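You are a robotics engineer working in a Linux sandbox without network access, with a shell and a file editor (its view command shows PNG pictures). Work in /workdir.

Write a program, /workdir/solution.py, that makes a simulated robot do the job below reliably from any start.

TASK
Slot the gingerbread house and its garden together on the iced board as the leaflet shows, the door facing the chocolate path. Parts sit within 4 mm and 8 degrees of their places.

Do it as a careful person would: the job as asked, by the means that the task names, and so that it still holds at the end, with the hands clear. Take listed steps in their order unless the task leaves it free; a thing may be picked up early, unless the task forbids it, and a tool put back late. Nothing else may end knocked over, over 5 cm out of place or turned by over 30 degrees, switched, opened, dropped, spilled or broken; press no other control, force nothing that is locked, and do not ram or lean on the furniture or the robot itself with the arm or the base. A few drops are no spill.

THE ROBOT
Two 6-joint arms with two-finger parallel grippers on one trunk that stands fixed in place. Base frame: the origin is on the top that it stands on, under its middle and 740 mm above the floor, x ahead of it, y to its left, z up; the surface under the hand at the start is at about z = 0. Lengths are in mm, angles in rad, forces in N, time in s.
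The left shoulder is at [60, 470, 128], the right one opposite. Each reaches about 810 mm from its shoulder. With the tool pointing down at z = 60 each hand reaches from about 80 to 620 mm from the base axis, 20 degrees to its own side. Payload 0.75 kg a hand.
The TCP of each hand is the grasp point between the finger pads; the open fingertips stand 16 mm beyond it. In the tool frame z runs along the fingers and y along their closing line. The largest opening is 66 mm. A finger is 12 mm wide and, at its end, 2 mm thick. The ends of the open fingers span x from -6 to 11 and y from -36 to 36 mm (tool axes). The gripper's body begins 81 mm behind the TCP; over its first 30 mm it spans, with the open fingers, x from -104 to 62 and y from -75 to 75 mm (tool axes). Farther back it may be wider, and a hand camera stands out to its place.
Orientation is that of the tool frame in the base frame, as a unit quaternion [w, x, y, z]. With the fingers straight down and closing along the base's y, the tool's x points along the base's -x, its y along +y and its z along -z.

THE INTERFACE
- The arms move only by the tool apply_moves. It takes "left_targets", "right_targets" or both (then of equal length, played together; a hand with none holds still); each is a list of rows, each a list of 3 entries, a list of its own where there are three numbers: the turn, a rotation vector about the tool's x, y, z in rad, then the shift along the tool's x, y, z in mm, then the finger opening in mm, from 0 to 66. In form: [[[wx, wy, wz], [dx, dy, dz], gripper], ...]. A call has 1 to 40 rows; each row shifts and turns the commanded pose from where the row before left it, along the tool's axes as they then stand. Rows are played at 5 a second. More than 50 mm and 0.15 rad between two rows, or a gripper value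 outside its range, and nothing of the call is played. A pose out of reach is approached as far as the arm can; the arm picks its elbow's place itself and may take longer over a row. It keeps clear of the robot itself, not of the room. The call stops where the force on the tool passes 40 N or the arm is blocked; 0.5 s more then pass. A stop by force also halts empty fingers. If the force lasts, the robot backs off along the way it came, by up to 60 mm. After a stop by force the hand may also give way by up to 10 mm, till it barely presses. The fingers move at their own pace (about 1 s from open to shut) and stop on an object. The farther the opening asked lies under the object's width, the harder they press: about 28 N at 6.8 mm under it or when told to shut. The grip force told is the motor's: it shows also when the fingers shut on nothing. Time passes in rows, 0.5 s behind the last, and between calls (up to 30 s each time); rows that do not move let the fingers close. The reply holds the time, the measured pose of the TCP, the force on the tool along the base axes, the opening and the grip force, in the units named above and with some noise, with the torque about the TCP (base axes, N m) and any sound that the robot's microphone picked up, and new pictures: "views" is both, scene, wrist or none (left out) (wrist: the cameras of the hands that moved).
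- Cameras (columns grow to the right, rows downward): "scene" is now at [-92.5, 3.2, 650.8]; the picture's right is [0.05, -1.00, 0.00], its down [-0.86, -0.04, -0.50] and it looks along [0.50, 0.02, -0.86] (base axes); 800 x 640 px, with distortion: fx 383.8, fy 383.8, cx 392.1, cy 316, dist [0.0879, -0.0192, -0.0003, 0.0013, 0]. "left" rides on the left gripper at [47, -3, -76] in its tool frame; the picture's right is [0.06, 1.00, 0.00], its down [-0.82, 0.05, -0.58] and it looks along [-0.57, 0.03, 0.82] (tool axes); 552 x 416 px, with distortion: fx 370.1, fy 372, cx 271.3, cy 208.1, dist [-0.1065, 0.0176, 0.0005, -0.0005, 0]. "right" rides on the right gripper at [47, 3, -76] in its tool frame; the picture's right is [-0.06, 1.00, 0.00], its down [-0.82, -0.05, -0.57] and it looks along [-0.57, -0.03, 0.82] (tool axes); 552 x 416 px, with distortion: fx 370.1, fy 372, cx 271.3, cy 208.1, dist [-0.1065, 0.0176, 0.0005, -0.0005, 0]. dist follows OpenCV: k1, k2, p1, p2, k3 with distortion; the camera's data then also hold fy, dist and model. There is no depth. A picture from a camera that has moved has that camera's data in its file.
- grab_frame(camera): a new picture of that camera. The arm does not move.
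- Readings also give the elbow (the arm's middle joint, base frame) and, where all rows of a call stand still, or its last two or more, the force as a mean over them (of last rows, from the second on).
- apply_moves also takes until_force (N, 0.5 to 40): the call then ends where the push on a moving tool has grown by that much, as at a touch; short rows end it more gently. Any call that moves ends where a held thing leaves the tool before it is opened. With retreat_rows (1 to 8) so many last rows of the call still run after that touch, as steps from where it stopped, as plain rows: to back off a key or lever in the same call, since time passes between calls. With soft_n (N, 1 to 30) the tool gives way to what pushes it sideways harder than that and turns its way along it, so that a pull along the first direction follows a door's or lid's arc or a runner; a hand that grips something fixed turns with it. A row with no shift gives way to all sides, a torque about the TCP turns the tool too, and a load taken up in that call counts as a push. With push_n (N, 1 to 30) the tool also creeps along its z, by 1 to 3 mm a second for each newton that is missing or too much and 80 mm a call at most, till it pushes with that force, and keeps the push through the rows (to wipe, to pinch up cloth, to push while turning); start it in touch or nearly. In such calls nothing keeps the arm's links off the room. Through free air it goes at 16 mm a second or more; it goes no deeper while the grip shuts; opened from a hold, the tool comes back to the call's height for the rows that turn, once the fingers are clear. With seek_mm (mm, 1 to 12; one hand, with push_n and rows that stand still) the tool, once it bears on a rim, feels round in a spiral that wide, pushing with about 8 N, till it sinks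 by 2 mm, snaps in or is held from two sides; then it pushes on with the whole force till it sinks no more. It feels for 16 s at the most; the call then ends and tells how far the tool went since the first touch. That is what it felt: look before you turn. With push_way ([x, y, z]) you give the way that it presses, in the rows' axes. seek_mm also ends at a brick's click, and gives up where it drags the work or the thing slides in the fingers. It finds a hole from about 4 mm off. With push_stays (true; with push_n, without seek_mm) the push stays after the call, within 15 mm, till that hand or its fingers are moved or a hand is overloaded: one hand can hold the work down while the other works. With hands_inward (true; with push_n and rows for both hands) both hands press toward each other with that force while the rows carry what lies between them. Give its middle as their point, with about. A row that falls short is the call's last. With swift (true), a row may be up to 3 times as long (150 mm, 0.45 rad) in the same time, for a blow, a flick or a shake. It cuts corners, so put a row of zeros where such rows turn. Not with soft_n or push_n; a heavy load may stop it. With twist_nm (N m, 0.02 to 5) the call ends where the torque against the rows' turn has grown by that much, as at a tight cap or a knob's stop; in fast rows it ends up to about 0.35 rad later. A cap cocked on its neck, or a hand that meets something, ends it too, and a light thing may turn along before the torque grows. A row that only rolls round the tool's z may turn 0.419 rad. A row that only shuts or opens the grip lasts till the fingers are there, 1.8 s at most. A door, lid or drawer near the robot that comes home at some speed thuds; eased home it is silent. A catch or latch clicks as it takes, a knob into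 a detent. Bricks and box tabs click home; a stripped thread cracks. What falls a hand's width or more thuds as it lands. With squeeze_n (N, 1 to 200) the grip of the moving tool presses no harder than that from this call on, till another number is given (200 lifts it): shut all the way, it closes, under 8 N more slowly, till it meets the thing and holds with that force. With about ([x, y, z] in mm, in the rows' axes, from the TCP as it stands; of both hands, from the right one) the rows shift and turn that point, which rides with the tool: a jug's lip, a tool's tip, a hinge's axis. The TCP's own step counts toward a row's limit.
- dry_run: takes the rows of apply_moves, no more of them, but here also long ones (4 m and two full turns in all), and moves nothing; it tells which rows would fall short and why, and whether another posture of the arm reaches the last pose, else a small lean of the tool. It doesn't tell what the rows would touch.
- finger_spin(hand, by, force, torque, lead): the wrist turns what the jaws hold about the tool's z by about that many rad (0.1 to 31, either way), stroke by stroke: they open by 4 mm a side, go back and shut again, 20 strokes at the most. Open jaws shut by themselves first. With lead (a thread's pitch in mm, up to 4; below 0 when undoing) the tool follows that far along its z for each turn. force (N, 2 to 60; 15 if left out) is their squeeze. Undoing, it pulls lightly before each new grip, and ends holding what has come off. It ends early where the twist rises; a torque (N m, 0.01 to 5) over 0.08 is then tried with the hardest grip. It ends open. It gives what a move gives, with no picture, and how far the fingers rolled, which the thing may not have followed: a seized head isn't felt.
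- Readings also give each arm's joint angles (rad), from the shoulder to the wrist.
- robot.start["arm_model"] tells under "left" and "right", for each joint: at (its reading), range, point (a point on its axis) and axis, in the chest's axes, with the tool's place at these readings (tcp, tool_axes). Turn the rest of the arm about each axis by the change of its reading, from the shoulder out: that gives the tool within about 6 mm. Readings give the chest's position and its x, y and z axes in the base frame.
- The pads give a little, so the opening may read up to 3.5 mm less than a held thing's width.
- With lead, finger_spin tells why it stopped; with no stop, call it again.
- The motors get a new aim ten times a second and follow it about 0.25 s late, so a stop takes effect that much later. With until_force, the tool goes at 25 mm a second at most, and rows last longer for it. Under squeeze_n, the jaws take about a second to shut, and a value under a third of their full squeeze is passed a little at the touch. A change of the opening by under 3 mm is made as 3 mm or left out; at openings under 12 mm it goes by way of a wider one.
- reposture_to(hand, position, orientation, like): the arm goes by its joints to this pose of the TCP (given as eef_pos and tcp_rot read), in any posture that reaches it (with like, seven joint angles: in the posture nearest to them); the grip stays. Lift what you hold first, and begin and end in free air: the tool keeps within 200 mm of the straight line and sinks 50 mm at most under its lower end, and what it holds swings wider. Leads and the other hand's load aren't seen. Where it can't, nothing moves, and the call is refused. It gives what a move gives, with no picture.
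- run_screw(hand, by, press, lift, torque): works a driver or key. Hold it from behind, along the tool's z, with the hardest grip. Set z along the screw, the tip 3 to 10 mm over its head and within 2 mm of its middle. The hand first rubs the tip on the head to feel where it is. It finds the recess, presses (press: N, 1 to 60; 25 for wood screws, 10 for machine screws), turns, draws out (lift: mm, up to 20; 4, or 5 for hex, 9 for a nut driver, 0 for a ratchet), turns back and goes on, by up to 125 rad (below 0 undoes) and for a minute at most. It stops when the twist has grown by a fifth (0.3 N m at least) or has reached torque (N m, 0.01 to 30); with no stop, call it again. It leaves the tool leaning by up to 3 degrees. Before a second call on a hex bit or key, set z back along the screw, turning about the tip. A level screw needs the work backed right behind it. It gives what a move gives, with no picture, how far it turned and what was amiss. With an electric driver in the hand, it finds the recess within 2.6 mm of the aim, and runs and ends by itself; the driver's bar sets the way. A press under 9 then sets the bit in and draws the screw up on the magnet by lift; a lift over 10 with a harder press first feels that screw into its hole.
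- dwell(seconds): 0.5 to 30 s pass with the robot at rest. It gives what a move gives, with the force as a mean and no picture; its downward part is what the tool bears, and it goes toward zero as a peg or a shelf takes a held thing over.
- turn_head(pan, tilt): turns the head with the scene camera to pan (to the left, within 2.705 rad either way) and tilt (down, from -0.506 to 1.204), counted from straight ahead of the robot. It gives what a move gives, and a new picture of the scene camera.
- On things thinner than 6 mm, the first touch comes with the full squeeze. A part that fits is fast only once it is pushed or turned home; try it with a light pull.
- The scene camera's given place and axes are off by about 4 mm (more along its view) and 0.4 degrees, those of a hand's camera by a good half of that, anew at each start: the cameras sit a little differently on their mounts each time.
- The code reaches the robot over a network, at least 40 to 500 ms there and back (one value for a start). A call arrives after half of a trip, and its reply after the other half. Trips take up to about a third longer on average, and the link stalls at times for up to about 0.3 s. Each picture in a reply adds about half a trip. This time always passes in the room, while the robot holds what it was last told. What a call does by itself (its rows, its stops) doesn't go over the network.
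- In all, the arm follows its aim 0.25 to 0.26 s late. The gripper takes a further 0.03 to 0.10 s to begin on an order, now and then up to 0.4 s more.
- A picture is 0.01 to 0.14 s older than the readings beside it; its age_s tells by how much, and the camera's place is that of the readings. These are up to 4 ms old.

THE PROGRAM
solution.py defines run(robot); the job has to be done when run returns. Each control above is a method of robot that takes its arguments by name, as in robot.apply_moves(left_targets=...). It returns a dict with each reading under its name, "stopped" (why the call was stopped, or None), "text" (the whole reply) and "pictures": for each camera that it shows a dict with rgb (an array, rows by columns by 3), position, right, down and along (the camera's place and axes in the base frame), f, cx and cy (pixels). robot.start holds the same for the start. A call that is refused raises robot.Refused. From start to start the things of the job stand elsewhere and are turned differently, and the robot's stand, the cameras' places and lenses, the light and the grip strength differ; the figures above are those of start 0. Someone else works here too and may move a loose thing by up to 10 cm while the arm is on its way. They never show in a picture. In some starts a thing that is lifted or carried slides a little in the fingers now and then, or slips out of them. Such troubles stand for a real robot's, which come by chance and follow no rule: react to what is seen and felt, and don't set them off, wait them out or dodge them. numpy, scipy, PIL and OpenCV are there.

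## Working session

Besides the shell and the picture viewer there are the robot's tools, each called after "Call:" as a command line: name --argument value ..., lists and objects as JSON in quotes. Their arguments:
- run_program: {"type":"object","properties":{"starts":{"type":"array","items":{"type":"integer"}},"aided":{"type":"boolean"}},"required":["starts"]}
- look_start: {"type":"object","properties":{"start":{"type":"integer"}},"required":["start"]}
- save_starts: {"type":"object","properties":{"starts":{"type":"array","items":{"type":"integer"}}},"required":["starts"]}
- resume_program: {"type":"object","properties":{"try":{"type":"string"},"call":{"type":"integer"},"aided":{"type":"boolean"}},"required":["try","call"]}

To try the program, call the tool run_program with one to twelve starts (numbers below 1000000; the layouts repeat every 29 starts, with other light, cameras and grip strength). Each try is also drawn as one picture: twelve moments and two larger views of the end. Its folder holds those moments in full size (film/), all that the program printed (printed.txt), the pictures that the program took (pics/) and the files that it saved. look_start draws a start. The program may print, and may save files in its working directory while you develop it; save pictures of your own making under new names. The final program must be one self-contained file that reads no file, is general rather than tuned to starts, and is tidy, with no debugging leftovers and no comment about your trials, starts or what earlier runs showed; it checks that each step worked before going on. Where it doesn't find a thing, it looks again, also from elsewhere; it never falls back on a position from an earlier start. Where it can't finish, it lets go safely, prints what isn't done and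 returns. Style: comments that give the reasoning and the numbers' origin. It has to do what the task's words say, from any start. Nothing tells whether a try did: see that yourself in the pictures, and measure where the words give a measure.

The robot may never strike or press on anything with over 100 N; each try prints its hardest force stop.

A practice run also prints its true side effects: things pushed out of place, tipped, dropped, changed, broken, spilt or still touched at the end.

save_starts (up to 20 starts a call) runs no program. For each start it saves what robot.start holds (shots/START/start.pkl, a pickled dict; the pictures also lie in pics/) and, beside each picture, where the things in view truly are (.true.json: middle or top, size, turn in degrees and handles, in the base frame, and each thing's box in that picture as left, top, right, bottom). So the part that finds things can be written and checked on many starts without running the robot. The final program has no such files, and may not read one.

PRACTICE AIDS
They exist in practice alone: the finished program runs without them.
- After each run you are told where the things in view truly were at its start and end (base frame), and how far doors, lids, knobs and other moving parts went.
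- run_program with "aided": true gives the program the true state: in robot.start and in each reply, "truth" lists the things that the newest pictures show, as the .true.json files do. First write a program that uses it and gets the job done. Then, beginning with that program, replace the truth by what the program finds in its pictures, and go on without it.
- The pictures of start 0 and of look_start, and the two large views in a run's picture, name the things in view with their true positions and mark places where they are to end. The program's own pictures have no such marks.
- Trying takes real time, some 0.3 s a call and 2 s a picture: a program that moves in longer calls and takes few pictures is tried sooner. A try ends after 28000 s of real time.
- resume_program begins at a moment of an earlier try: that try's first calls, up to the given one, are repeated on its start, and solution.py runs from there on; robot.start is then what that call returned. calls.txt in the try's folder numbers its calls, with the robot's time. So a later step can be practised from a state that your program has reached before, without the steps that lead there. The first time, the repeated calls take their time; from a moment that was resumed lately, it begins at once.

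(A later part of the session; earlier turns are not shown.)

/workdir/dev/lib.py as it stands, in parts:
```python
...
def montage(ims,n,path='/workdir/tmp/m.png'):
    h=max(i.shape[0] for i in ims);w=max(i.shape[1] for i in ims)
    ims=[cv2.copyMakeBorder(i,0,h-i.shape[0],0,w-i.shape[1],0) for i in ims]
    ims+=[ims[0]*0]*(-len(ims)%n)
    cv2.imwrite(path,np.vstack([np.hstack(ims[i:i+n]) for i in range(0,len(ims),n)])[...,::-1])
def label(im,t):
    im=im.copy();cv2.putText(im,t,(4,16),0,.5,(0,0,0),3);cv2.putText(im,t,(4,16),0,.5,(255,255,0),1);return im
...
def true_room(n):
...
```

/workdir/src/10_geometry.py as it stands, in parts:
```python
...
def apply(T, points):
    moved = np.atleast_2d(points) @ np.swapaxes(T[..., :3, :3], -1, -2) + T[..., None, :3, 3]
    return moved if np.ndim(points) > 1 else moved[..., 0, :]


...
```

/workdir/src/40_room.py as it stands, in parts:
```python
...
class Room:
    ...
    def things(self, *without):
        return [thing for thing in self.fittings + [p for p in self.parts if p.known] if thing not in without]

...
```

```bash
cd /workdir && sed -n 1,311p src/20_shapes.py
```

```text
# --------------------------------------------------------------------------- shapes
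# One model serves for seeing and for keeping clear. A shape has solids, which hide things
# and can be run into, and marks: points on the colour edges that a camera finds on it.

# A lollipop's stick is white, yet darker than the icing behind it, so its edges may go EITHER way.
BROWN, WHITE, RED, GREEN, EITHER = range(5)
# Seen from outside, a mark's colour lies to the left of "along". The mark counts where "face"
# is turned to the camera by at least "least" (a cosine) and "back" is turned away, which makes
# it an outline. Piped icing is a tube, so its edge lies "radius" beside the point.
MARK = np.dtype([("point", float, 3), ("along", float, 3), ("face", float, 3), ("back", float, 3),
                 ("least", float), ("radius", float), ("colour", int)])
MARK_SPACING = 4.0


def rectangle(x0, x1, z0, z1):
    return np.array([(x0, z0), (x1, z0), (x1, z1), (x0, z1)], float)


def arc(x, z, radius, first, last, count):
    angles = np.linspace(first, last, count) * DEG
    return np.column_stack([x + radius * np.cos(angles), z + radius * np.sin(angles)])


def circle(x, z, radius, count=20):
    return arc(x, z, radius, 0, 360, count + 1)[:-1]


def mirrored(*pieces):
    """A whole outline from its right half, which is given from the bottom up."""
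    half = np.vstack(pieces)
    return np.vstack([half, half[half[:, 0] > 1e-6][::-1] * (-1, 1)])


def closed(outline):
    return np.vstack([outline, outline[:1]])


def along_path(path, y):
    """Evenly spread points on a path in the x-z plane at depth y, and its direction at each."""
    path = np.insert(np.asarray(path, float), 1, y, axis=1)
    steps = np.diff(path, axis=0)
    ends = np.cumsum(norm(steps))
    count = max(1, round(ends[-1] / MARK_SPACING))
    run = (np.arange(count) + 0.5) * ends[-1] / count
    leg = np.searchsorted(ends, run)
    way = unit(steps[leg])
    return path[leg + 1] - way * (ends[leg] - run)[:, None], way


class Profile:
    """The signed distance from a flat outline with holes, tabulated every half millimetre."""

    def __init__(self, outlines):
        self.origin = outlines[0].min(0) - 30
        size = np.ceil(2 * (outlines[0].max(0) + 30 - self.origin)).astype(int)
        inside = np.zeros(size[::-1], np.uint8)
        cv2.fillPoly(inside, [np.round(32 * (o - self.origin)).astype(np.int32) for o in outlines], 1, shift=4)
        outer, inner = (cv2.distanceTransform(m, cv2.DIST_L2, cv2.DIST_MASK_PRECISE) for m in (1 - inside, inside))
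        self.table = (outer - np.maximum(inner - 1, 0)).T / 2

    def distance(self, points):
        index = np.clip(2 * (points - self.origin) + 0.5, 0, np.array(self.table.shape) - 1).astype(int)
        return self.table[index[..., 0], index[..., 1]]


class Solid:
    """A box, cut down to an outline seen from the front (x, z) and one seen from the side (y, z)."""

    def __init__(self, low, high, front=None, side=None):
        self.middle, self.half = np.add(high, low) / 2, np.subtract(high, low) / 2
        self.radius, self.colour = norm(self.half), None
        self.profiles = [(Profile(o), axes) for o, axes in ((front, [0, 2]), (side, [1, 2])) if o is not None]

    def distance(self, points):
        out = np.abs(points - self.middle) - self.half
        d = norm(np.maximum(out, 0)) + np.minimum(out.max(-1), 0)
        for profile, axes in self.profiles:
            d = np.maximum(d, profile.distance(points[..., axes]))
        return d

    def hides(self, points, eye, margin):
        """Which of the sight lines from points to eye pass within margin of this solid. They
        end 20 mm early, since a hand's camera looks out of its own housing."""
        rays = eye - points - 20 * unit(eye - points) + 1e-9
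        a, b = ((self.middle + s * (self.half + margin) - points) / rays for s in (-1, 1))
        enter, leave = np.minimum(a, b).max(1).clip(0), np.maximum(a, b).min(1).clip(None, 1)
        hit = enter < leave
        if self.profiles and hit.any():
            run = np.linspace(enter[hit], leave[hit], 12)[..., None]
            hit[hit] = (self.distance(points[hit] + run * rays[hit]) <= margin + 1e-6).any(0)
        return hit


class Shape:
    """Drawn in the x-z plane, with y for the thickness; frame places what is drawn next."""

    def __init__(self, frame=np.eye(4)):
        self.frame, self.solids, self.marks = frame, [], np.zeros(0, MARK)
        self.skin = np.zeros((0, 3))

    def mark(self, point, along, face, back, colour, least=0.0, radius=0.0):
        new = np.zeros(len(point), MARK)
        new["point"], new["along"], new["face"], new["back"] = point, along, face, back
        new["colour"], new["least"], new["radius"] = colour, least, radius
        self.marks = np.concatenate([self.marks, moved_marks(new, self.frame)])

    def rim(self, point, face, side, colour):
        """Where two surfaces meet, which is an outline when just one of them shows."""
        self.mark(point, np.cross(face, side), face, side, colour)
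        self.mark(point, np.cross(side, face), side, face, colour)

    def block(self, low, high, front=None, side=None):
        self.solids.append((Solid(low, high, front, side), self.frame))
        if front is None:
            self.skin = np.vstack([self.skin, apply(self.frame, grid(*zip(low, high)))])
        return self

    def plate(self, outline, y0=-4.0, y1=4.0, colour=BROWN, holes=()):
        """A slab with this anticlockwise outline; biscuit is 8 mm thick."""
        (x0, z0), (x1, z1) = outline.min(0), outline.max(0)
        self.block((x0, y0, z0), (x1, y1, z1), [outline, *holes])
        self.solids[-1][0].colour = colour
        inner = grid(np.arange(x0 + 6, x1, 12), [y0, y1], np.arange(z0 + 6, z1, 12))
        skin = [inner[self.solids[-1][0].distance(inner) < 0.1]]
        for ring in [outline] + [hole[::-1] for hole in holes]:
            for y, face in ((y0, -Y), (y1, Y)):
                point, way = along_path(closed(ring), y)
                self.rim(point, face, np.cross(Y, way), colour)
                skin += [point[::2], np.insert(ring, 1, y, axis=1)[::1 + len(ring) // 40]]
            ways = unit(np.insert(np.diff(closed(ring), axis=0), 1, 0, axis=1))
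            ys = np.arange(y0 + MARK_SPACING / 2, y1, MARK_SPACING)
            for (x, z), before, after in zip(ring, np.roll(ways, 1, 0), ways):
                if np.cross(after, before)[1] > 0.01:
                    point = grid([x], ys, [z])
                    self.mark(point, -Y, np.cross(Y, before), np.cross(Y, after), colour)
                    self.mark(point, Y, np.cross(Y, after), np.cross(Y, before), colour)
        self.skin = np.vstack([self.skin, apply(self.frame, np.vstack(skin))])
        return self

    def paint(self, path, colour, depths=(-4.0, 4.0)):
        """The edge of a patch that lies to the left of path, on the faces at these depths."""
        for y in depths:
            point, way = along_path(path, y)
            self.mark(point, -np.sign(y) * way, np.sign(y) * Y, 0, colour, least=0.25)
        return self

    def icing(self, path, radius=1.2, depths=(-4.4, 4.4), colour=WHITE):
        for y, sense in itertools.product(depths, (-1, 1)):
            point, way = along_path(path, y)
            self.mark(point, sense * way, np.sign(y) * Y, 0, colour, least=0.25 * (y != 0), radius=radius)
        return self

    def middle(self):
        return (self.skin.min(0) + self.skin.max(0)) / 2


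def joined(things, T):
    """One shape, at T, for things that are sought together."""
    whole = Shape()
    whole.marks = np.concatenate([moved_marks(thing.shape.marks, inverse(T) @ thing.T) for thing in things])
    whole.solids = [solid for thing in things for solid in thing.solids(inverse(T) @ thing.T)]
    whole.skin = whole.marks["point"]
    return whole


def moved_marks(marks, T):
    marks = marks.copy()
    marks["point"] = apply(T, marks["point"])
    for field in ("along", "face", "back"):
        marks[field] = marks[field] @ T[:3, :3].T
    return marks


# --------------------------------------------------------------------------- the kit
# Sizes were measured in close, rectified pictures of each part. A part's origin is the
# middle of its foot; except for the roof panel, each looks the same from both sides.

SLOPE = 36.0                # degrees of the roof
APEX = 117.0                # height of a gable
FLAT = spin(X, -90)         # lays a drawing down, so that its z becomes y and its -y is up


def wall_shape():
    shape = Shape().plate(mirrored([(62, 0), (62, 92), (47.3, 92), (45.2, 84), (45.2, 48.5), (35.2, 48.5),
                                    (35.2, 84), (32.7, 92)]))
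    x = np.arange(-31, 31.1, 1)
    shape.icing(np.column_stack([x, 21 + 3 * np.cos(2 * np.pi * x / 15.5)]))
    return shape.paint(closed(rectangle(-17.2, 17.2, 34.8, 67.2)), WHITE, (-4.4, 4.4))


def gable_shape(door):
    def under_apex(down, out):
        c, s = np.cos(SLOPE * DEG), np.sin(SLOPE * DEG)
        return np.column_stack([down * c + out * s, APEX - down * s + out * c])

    peg = under_apex(30.9 + np.array([8, 8, 4.5, -4.5, -8, -8]), np.array([0, 10, 16, 16, 10, 0]))
    side = [(37.7, 0), (40.4, 8), (40.4, 38), (49.6, 38), (49.6, 8), (52.3, 0), (65, 0), (65, 69.8), *peg, (0, APEX)]
    if door:
        shape = Shape().plate(mirrored(arc(0, 33.5, 15, 90, 0, 5), [(15, 0)], side))
        shape.icing(np.vstack([[(19, 12)], arc(0, 34, 19, 0, 180, 13), [(-19, 12)]]))
    else:
        shape = Shape().plate(mirrored(side), holes=[circle(0, 50, 15.5, 6)])
        shape.icing(closed(circle(0, 50, 20)))
    return shape


def roof_shape():
    """Its origin is under the middle of the ridge edge; x runs down the slope and z out of it."""
    shape = Shape(FLAT).plate(rectangle(0, 92, -70, 70), -8, 0,
                              holes=[rectangle(21, 39.3, y - 4.9, y + 4.9) for y in (-40, 40)])
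    shape.plate(circle(50, 0, 10), -21, -8, RED).plate(circle(50, 0, 7.6), -28, -26, RED)
    y = np.arange(-66.6, 66.7, 1.11)
    for cusp, crest, phase in ((7, 17.5, 0), (48.5, 58.3, 11.1), (63, 73.3, 0), (78.3, 88.3, 11.1)):
        row = np.column_stack([cusp + (crest - cusp) * np.abs(np.sin(np.pi * (y - phase) / 22.2)), y])
        shape.icing(row, depths=[-8.4])
    return shape.icing([(1.8, -68), (1.8, 68)], 2.0, [-8.4])


def chimney_shape():
    shape = Shape().plate(mirrored([(0, 10.5), (15.2, 0), (19, 0), (19, 41.5)]), -14, 14)
    for z in (15.7, 25.7, 35.7):
        shape.icing([(-17, z), (17, z)], 1.0, (-14.2, 14.2))
    shape.frame = FLAT
    shape.plate(rectangle(-19, 19, -14, 14), -46, -41.5, WHITE)
    return shape.paint(closed(rectangle(-11, 11, -7, 7))[::-1], WHITE, [-46])


def tree_shape():
    tiers = [(25, 20.3), (12.7, 44.3), (20, 44.3), (9, 66.3), (14.3, 66.3), (0, 95)]
    shape = Shape().plate(mirrored([(12, 0), (12, 20.3)], tiers))
    shape.paint(closed(mirrored([(23.4, 21.3), (11.1, 45.3), (18.4, 45.3), (7.4, 67.3), (12.7, 67.3), (0, 92.8)])), GREEN)
    return shape.icing([(-14.7, 31.7), (0, 27.7), (14.7, 31.7)]).icing([(-10.7, 54.7), (0, 50.7), (10.7, 54.7)])


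def snowman_shape():
    shape = Shape().plate(mirrored([(12, 0)], arc(0, 34, 20.8, -54.8, 58, 10), arc(0, 62, 14.8, -30, 42, 6),
                                   [(15, 72), (15, 76.7), (9, 76.7), (9, 91)]))
    for radius, z, first, last in ((19.8, 34, -90, 50), (13.8, 62, -35, 45)):
        shape.paint(arc(0, z, radius, first, last, 12), WHITE)
        shape.paint(arc(0, z, radius, 180 - last, 180 - first, 12), WHITE)
    return shape.paint(closed(rectangle(-12.5, 12.5, 49.7, 53.3)), RED)


def man_shape():
    shape = Shape().plate(mirrored([(12, 0), (12, 12.3), (21.8, 12.3), (21.8, 20), (20, 22), (12.3, 41), (12.3, 52.3)],
                                   arc(21, 58.7, 6.3, -90, 90, 5), [(6, 65)], arc(0, 79.2, 12.3, -60, 90, 9)),
                          holes=[np.array([(-6, 20.5), (6, 20.5), (0, 30.5)])])
    for sense in (-1, 1):
        shape.icing(np.multiply([(5.5, 24.7), (10.5, 28.7), (13, 25), (18, 30)], (sense, 1)), 1.0)
    return shape


def lollipop_shape():
    """The disc is bevelled down to the white swirl on its faces."""
    shape = Shape().plate(circle(0, 58, 15, 28), -3.2, 3.2, RED)
    for y, arm in itertools.product((-4.6, 4.6), (58, 178, 298)):
        swirl = [arc(0, 58, r, arm - 30 * (r - 8), 0, 1)[0] for r in np.arange(6, 12.1, 0.5)]
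        shape.icing(np.multiply(swirl, (-np.sign(y), 1)), 0.8, [y])
    shape.block((-13, -4.5, 45), (13, 4.5, 71), [circle(0, 58, 13)]).block((-3.25, -3.25, 0), (3.25, 3.25, 44))
    shape.skin = np.vstack([shape.skin, grid([-2.3, 2.3], [-2.3, 2.3], np.arange(7, 43, 7))])
    round_foot = rot(Z, np.arange(16) * np.pi / 8) @ X
    shape.rim(3.25 * round_foot, -Z, round_foot, EITHER)
    return shape.icing([(0, 0), (0, 42)], 3.25, [0], EITHER)


def fence_shape():
    tips = [(x, 42 if step % 2 else 50) for step, x in enumerate(np.arange(0, 37, 7.2))][::-1]
    shape = Shape().plate(mirrored([(26, 0), (26, 12.3), (36, 12.3)], tips))
    for x in np.arange(-2, 3) * 14.4:
        shape.paint(closed(mirrored([(4.9, 14.5), (4.9, 42), (0, 47.3)]) + (x, 0)), WHITE)
    return shape


# The board's origin is on the table under its middle; the chocolate path runs toward -y.
BOARD_TOP, SLOT_DEPTH = 26.0, 12.0
BEVEL = 2.4                 # how far down a slot's mouth narrows, by 2 mm all round


def board_shape():
    shape = Shape().block((-150, -120, 0), (150, 120, BOARD_TOP))
    shape.frame = FLAT
    for sense in (-1, 1):
        for x, y, width, length in ((45, 35, 12.6, 129), (116, 60, 29, 12.5), (112, -45, 29, 12.5), (98, -100, 57, 12.6)):
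            mouth = rectangle(-width / 2, width / 2, -length / 2, length / 2) + (sense * x, y)
            shape.paint(closed(mouth)[::-1], WHITE, [-BOARD_TOP])
        shape.paint(closed(circle(sense * 36, -75, 5.7))[::-1], WHITE, [-BOARD_TOP])
    for x, y in ((0, -26), (2, -46), (-2, -66), (2, -86), (0, -105)):
        shape.paint(closed(circle(x, y, 6.9))[::-1], WHITE, [-BOARD_TOP - 0.5])
    return shape


def stand_shape(x0, x1, y0, y1):
    """The rack or the tray: an 18 mm wooden slab, a little lighter than the shaded table round it."""
    shape = Shape().block((x0, y0, 0), (x1, y1, 18))
    shape.frame = FLAT
    corners = closed(rectangle(x0, x1, y0, y1))
    for a, b in zip(corners, corners[1:]):
        shape.paint([a + 12 * unit(b - a), b - 12 * unit(b - a)], WHITE, [-18])
    return shape


def leaflet_shape():
    """An A3 tent card that leans back by 30 degrees, with its title and its plan view printed dark."""
    shape = Shape().block((-210, 0, 0), (210, 297, 257), side=[np.array([(0, 0), (297, 0), (148.5, 257)])])
    shape.frame = spin(X, -30)
    shape.paint(closed(rectangle(-210, 210, 0, 297)), WHITE, [-0.1])
    for patch in ((-197, 103, 274, 294), (81, 167, 11, 80), (101, 147, 35, 75)):
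        shape.paint(closed(rectangle(*patch))[::-1], WHITE, [-0.1])
    return shape
```

```bash
cd /workdir && cat > dev/top.py <<'E'
from lib import *
def top(room,text='',s=1.25,extra=()):
    im=np.full((int(480*s),int(520*s),3),235,np.uint8)
    def px(p): return np.int32(np.round(np.c_[(80-p[:,1])*s,(560-p[:,0])*s]))
    for t in sorted(room.things(),key=lambda t:apply(t.T,t.shape.skin)[:,2].max()):
        P=apply(t.T,t.shape.skin)
        if t.name=='lollipop':
            for part in (P[t.shape.skin[:,2]>=44],P[t.shape.skin[:,2]<=44]): cv2.fillConvexPoly(im,cv2.convexHull(px(part)),(220,30,30))
        else:
            c={'board':(255,255,255),'tray':(200,170,120),'rack':(200,170,120),'leaflet':(170,190,230)}.get(t.name,(150,90,40))
            h=cv2.convexHull(px(P));cv2.fillConvexPoly(im,h,c);cv2.polylines(im,[h],True,(0,0,0))
    for a,b in extra: cv2.arrowedLine(im,*map(tuple,px(np.array([a,b]))),(0,0,255),2)
    return label(im,text)
if __name__=='__main__':
    montage([top(true_room(int(n)),n) for n in sys.argv[1:]],3)
E
./py dev/top.py 7 9 11 22 27 19
```

```text
(no output)
```

View /workdir/tmp/m.png

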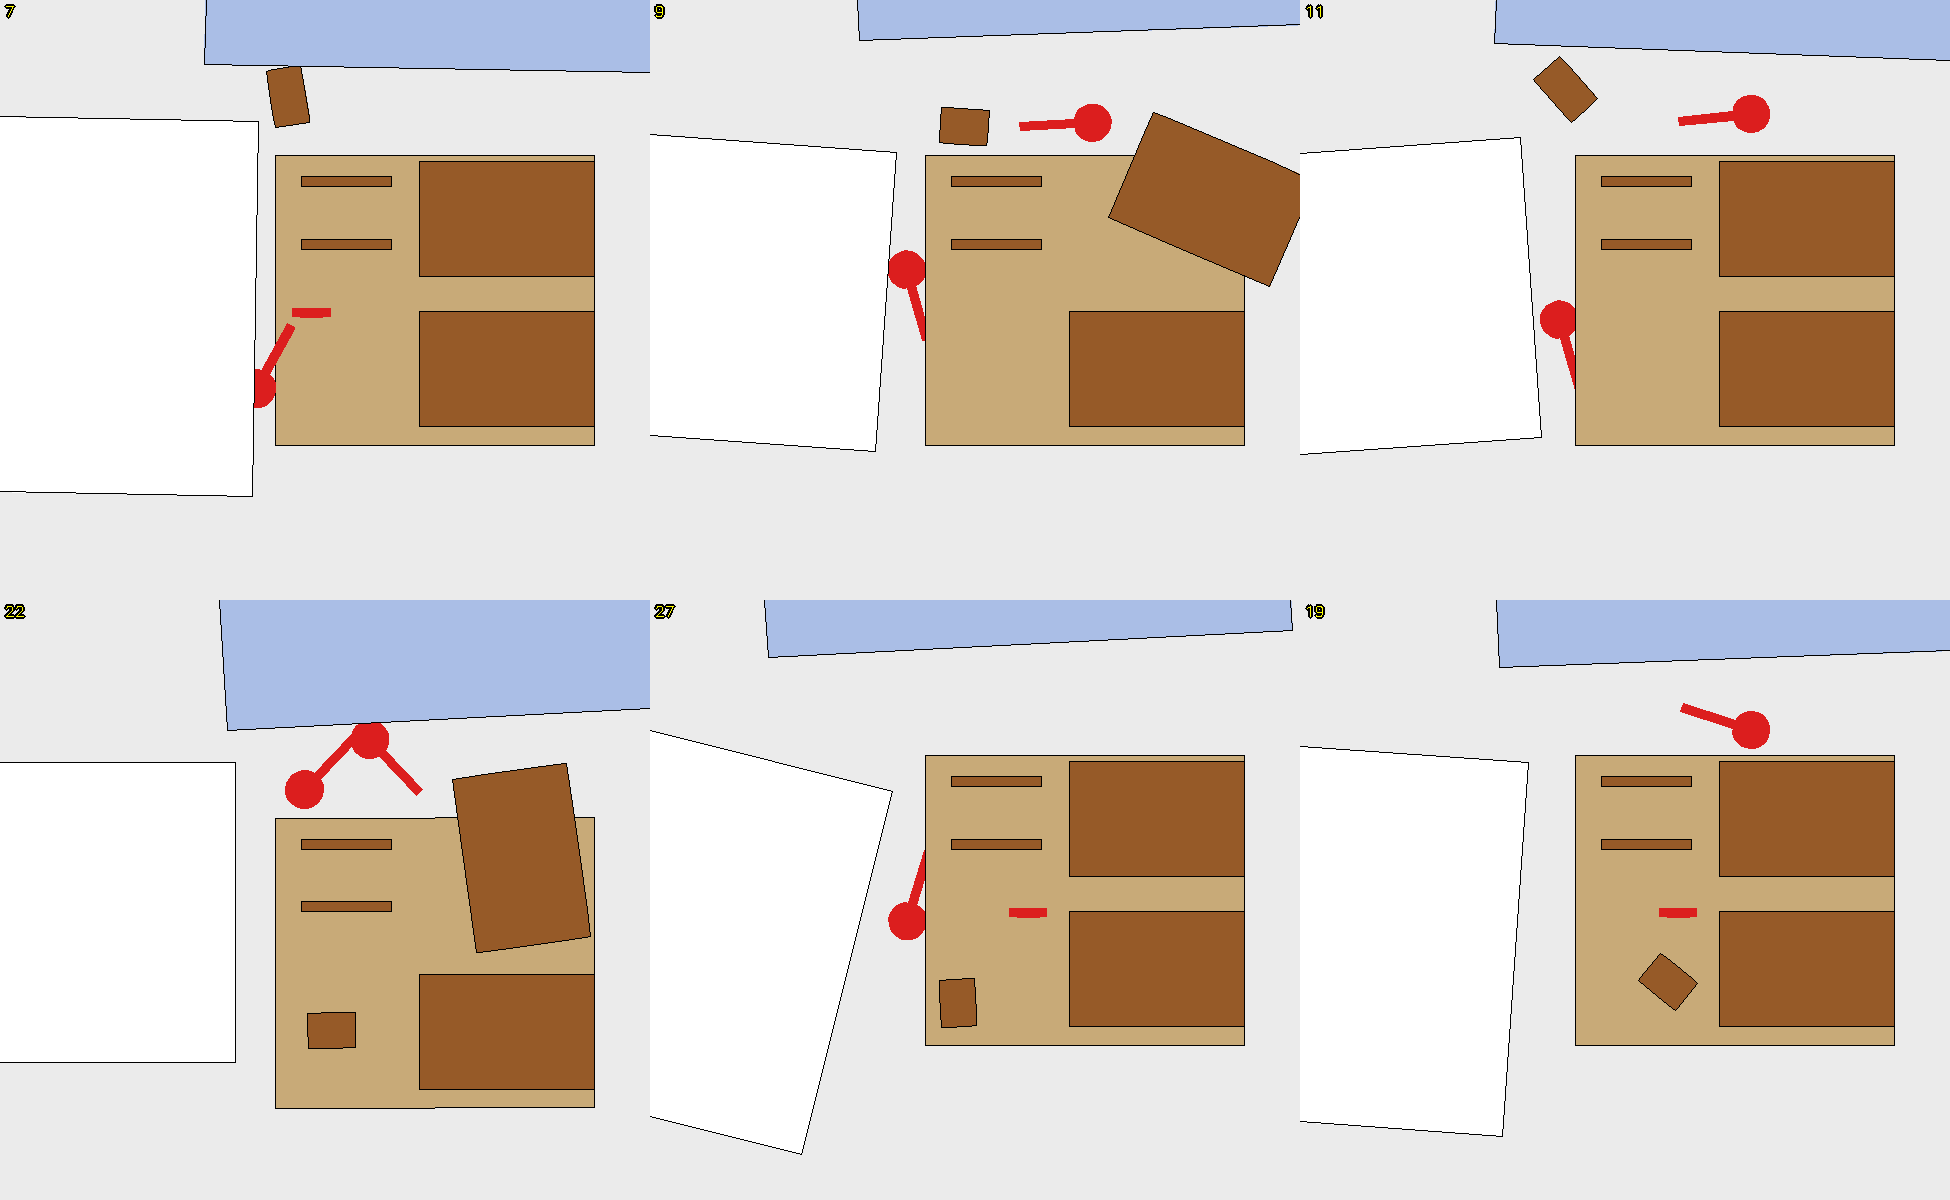

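```bash
cd /workdir && for r in 67 69 65 85; do echo == $r; grep -v '^$' runs/073_start$r/printed.txt | grep -E -A7 "SHOVE" | grep -v -E "overview|fitting (b|l|r)" | cut -c1-200 | head -14; done; grep -v '^$' runs/073_start80/printed.txt | grep -E "lollipop|tray" | tail -32 | cut -c1-180; ./py dev/f1.py 7 9 11 22 27 19
```

```text
== 67
  61  267 1513s  SHOVE [ 326.5 -129.7    3.4]
  85  301 1525s   slide right 34 in 8, short 17.7, aside 1.9 f [-5.0, -6.0, 3.8]
  97  312 1529s   LOSE lollipop
  97  312 1529s  shoved True [ 368.1 -206.7]
  99  317 1534s  fitting tray True [ 370.  -201.1] -89.0 0.68/1495
--
 107  342 1554s  SHOVE [ 326.2 -128.6    4.4]
 107  342 1554s  shoved False [ 370.  -201.1]
Trying again: no lollipop can be brought to its place.
 107  342 1554s  RECOVER
 109  348 1558s   fitting tray True [ 369.9 -201. ] -89.1 0.68/1495
--
 110  350 1566s  SHOVE [ 326.2 -128.6    4.4]
 110  350 1566s  shoved False [ 369.9 -201. ]
== 69
  58  233  321s  SHOVE [ 288.6 -131.3    6.2]
  83  271  336s   slide right 34 in 6, short 19.0, aside 2.7 f [0.0, 5.3, 10.2]
  95  284  341s   LOSE lollipop
  95  284  341s  shoved True [ 370.2 -204.5]
  97  289  348s  fitting tray True [ 371.5 -197.2] -89.4 0.60/1634
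--
 107  361 1533s  SHOVE [ 290.4 -131.8    4.7]
 107  361 1533s  shoved False [ 371.5 -197.2]
Trying again: no lollipop can be brought to its place.
 107  361 1533s  RECOVER
 109  369 1538s   fitting tray True [ 371.4 -197.2] -89.4 0.60/1634
--
 110  372 1550s  SHOVE [ 290.4 -131.8    4.7]
 110  372 1550s  shoved False [ 371.4 -197.1]
== 65
  66  279 1563s  SHOVE [ 268.  -137.7   11.3]
 110  374 1605s   LOSE lollipop
 110  374 1605s  shoved True [ 364.7 -229.6]
 112  379 1609s  fitting tray True [ 363.4 -231.3] -92.5 0.63/1693
--
 120  403 1624s  SHOVE [ 267.4 -139.6   10. ]
 120  403 1624s  shoved False [ 363.4 -231.3]
Trying again: no lollipop can be brought to its place.
 120  403 1624s  RECOVER
 122  411 1627s   fitting tray True [ 363.6 -231.4] -92.6 0.63/1693
--
 123  413 1634s  SHOVE [ 267.4 -139.6   10. ]
 123  413 1634s  shoved False [ 363.6 -231.4]
Trying again: no lollipop can be brought to its place.
== 85
  62  312 1500s  SHOVE [ 332.1 -128.8    3.8]
  84  342 1511s   slide right 34 in 8, short 14.4, aside 2.8 f [4.8, 11.7, 13.9]
  96  351 1515s   LOSE lollipop
  96  351 1515s  shoved True [ 373.6 -208.9]
  98  355 1521s  fitting tray True [ 374.3 -201.9] -89.0 0.61/1802
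1082 2096 2751s   pin lollipop True 0.88/11 moved [ 1.7 -0.9  0.3] [2.5 2.5 0.6] 
1103 2123 2766s  INSERT right lollipop [ 36. -75.  14.]
1114 2157 2792s    pin lollipop True  moved [-0.7 -0.3 -0.5] [ 1.3 -2.1 -0. ] 
1127 2174 2810s    pin lollipop True  moved [ 0.3 -0.1 -0.9] [0.4 0.1 1.2] 
1139 2188 2819s    pin lollipop True  moved [-0.1 -0.1 -1. ] [ 0.6 -0.4  0. ] 
1140 2190 2821s  route lollipop left 2.0 [ 0.  0. 60.] w9 z[ 0.5 -0.  -0.9] b36  1s
1140 2190 2823s  route lollipop None inf   1s
1140 2190 2823s  TAKE left lollipop [ 0.  0. 60.] w9 z[ 0.5 -0.  -0.9] b36
1146 2213 2832s   pin lollipop True 0.69/29 moved [0.2 1.8 0.4] [-2.  -1.1 -1.5] 
1179 2256 2859s  INSERT left lollipop [-36. -75.  14.]
1190 2295 2887s    pin lollipop True  moved [-0.1  1.8  2.5] [-0.1 -0.6  1.9] 
1207 2324 2915s    pin lollipop True  moved [ 0.2 -0.1 -0.4] [-0.1  1.4 -3.5] 
1221 2342 2929s    pin lollipop True  moved [-0.2  0.2 -1.1] [ 0.  -0.3 -1.7] 
1222 2344 2932s  route lollipop None inf   1s
Trying again: no lollipop can be brought to its place.
1226 2363 2940s   fitting tray True [ 383.  -209.4] -89.5 0.56/522
1227 2365 2943s   fitting tray True [ 383.  -209.4] -89.6 0.56/522
1227 2365 2944s  route lollipop None inf   1s
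Trying again: no lollipop can be brought to its place.
1228 2368 2946s   fitting tray True [ 383.  -209.4] -89.6 0.56/522
1229 2370 2948s   fitting tray True [ 383.  -209.4] -89.6 0.56/522
1229 2370 2951s  route lollipop None inf   3s
Trying again: no lollipop can be brought to its place.
1230 2375 2954s   fitting tray True [ 383.  -209.4] -89.6 0.56/522
1231 2377 2956s   fitting tray True [ 383.  -209.4] -89.6 0.56/522
1231 2377 2957s  route lollipop None inf   1s
Trying again: no lollipop can be brought to its place.
1232 2380 2960s   fitting tray True [ 383.  -209.4] -89.5 0.56/522
1233 2382 2962s   fitting tray True [ 383.  -209.4] -89.6 0.56/522
1501 2824 3262s   fitting tray True [ 382.3 -209.2] -89.4 0.18/220
1502 2827 3264s   fitting tray True [ 382.3 -209.2] -89.4 0.17/220
END wall 0.7 0.2; END wall 1.1 0.6; END door gable 0.2 1.1; END window gable 0.9 0.4; END roof panel 1.4 0.3; END roof panel 1.4 0.2; END chimney 0.4 1.1; END tree 1.3 1.1; END tre
7 [lol:??] wal:L1 wal:L1 win:L1 doo:L1 roo:R2 roo:R2 chi:R7tR2 tre:L1 tre:L1 sno:L6sR1 man:L1 lol:R2 lol:?? fen:R1 fen:R1 27s
9 [lol:??] wal:L1 wal:L2 win:L1 doo:L1 roo:R7tL2 roo:R2 chi:R3 tre:L1 tre:L6sR1 man:L1 sno:L1 lol:R9sL2 lol:?? fen:R6sL2 fen:R1 51s
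11 [lol:??] wal:L1 wal:L2 win:L1 doo:L1 roo:R7tL2 roo:R2 chi:R2 tre:L1 tre:L6sR1 man:L1 sno:L2 lol:R8sL2 lol:?? fen:R6sL2 fen:R1 50s
22 wal:L2 wal:L2 win:L1 doo:L1 roo:R4 roo:R2 chi:R1 tre:L1 tre:L6sR1 man:L1 sno:L2 lol:R9sL2 lol:R16tR9sR2 fen:L4 fen:R1 103s
27 [lol:??] wal:L1 wal:L1 win:L1 doo:L1 roo:R2 roo:R2 chi:L2 tre:L1 tre:L1 sno:L2 man:L1 lol:R2 lol:?? fen:R1 fen:R2 14s
19 wal:L1 wal:L1 doo:L1 win:L1 roo:R2 roo:R2 chi:R1 tre:L4 tre:L1 man:L1 sno:L1 lol:R11tL4 lol:R12tL4 fen:R9tL2 fen:R9tL2 96s
```

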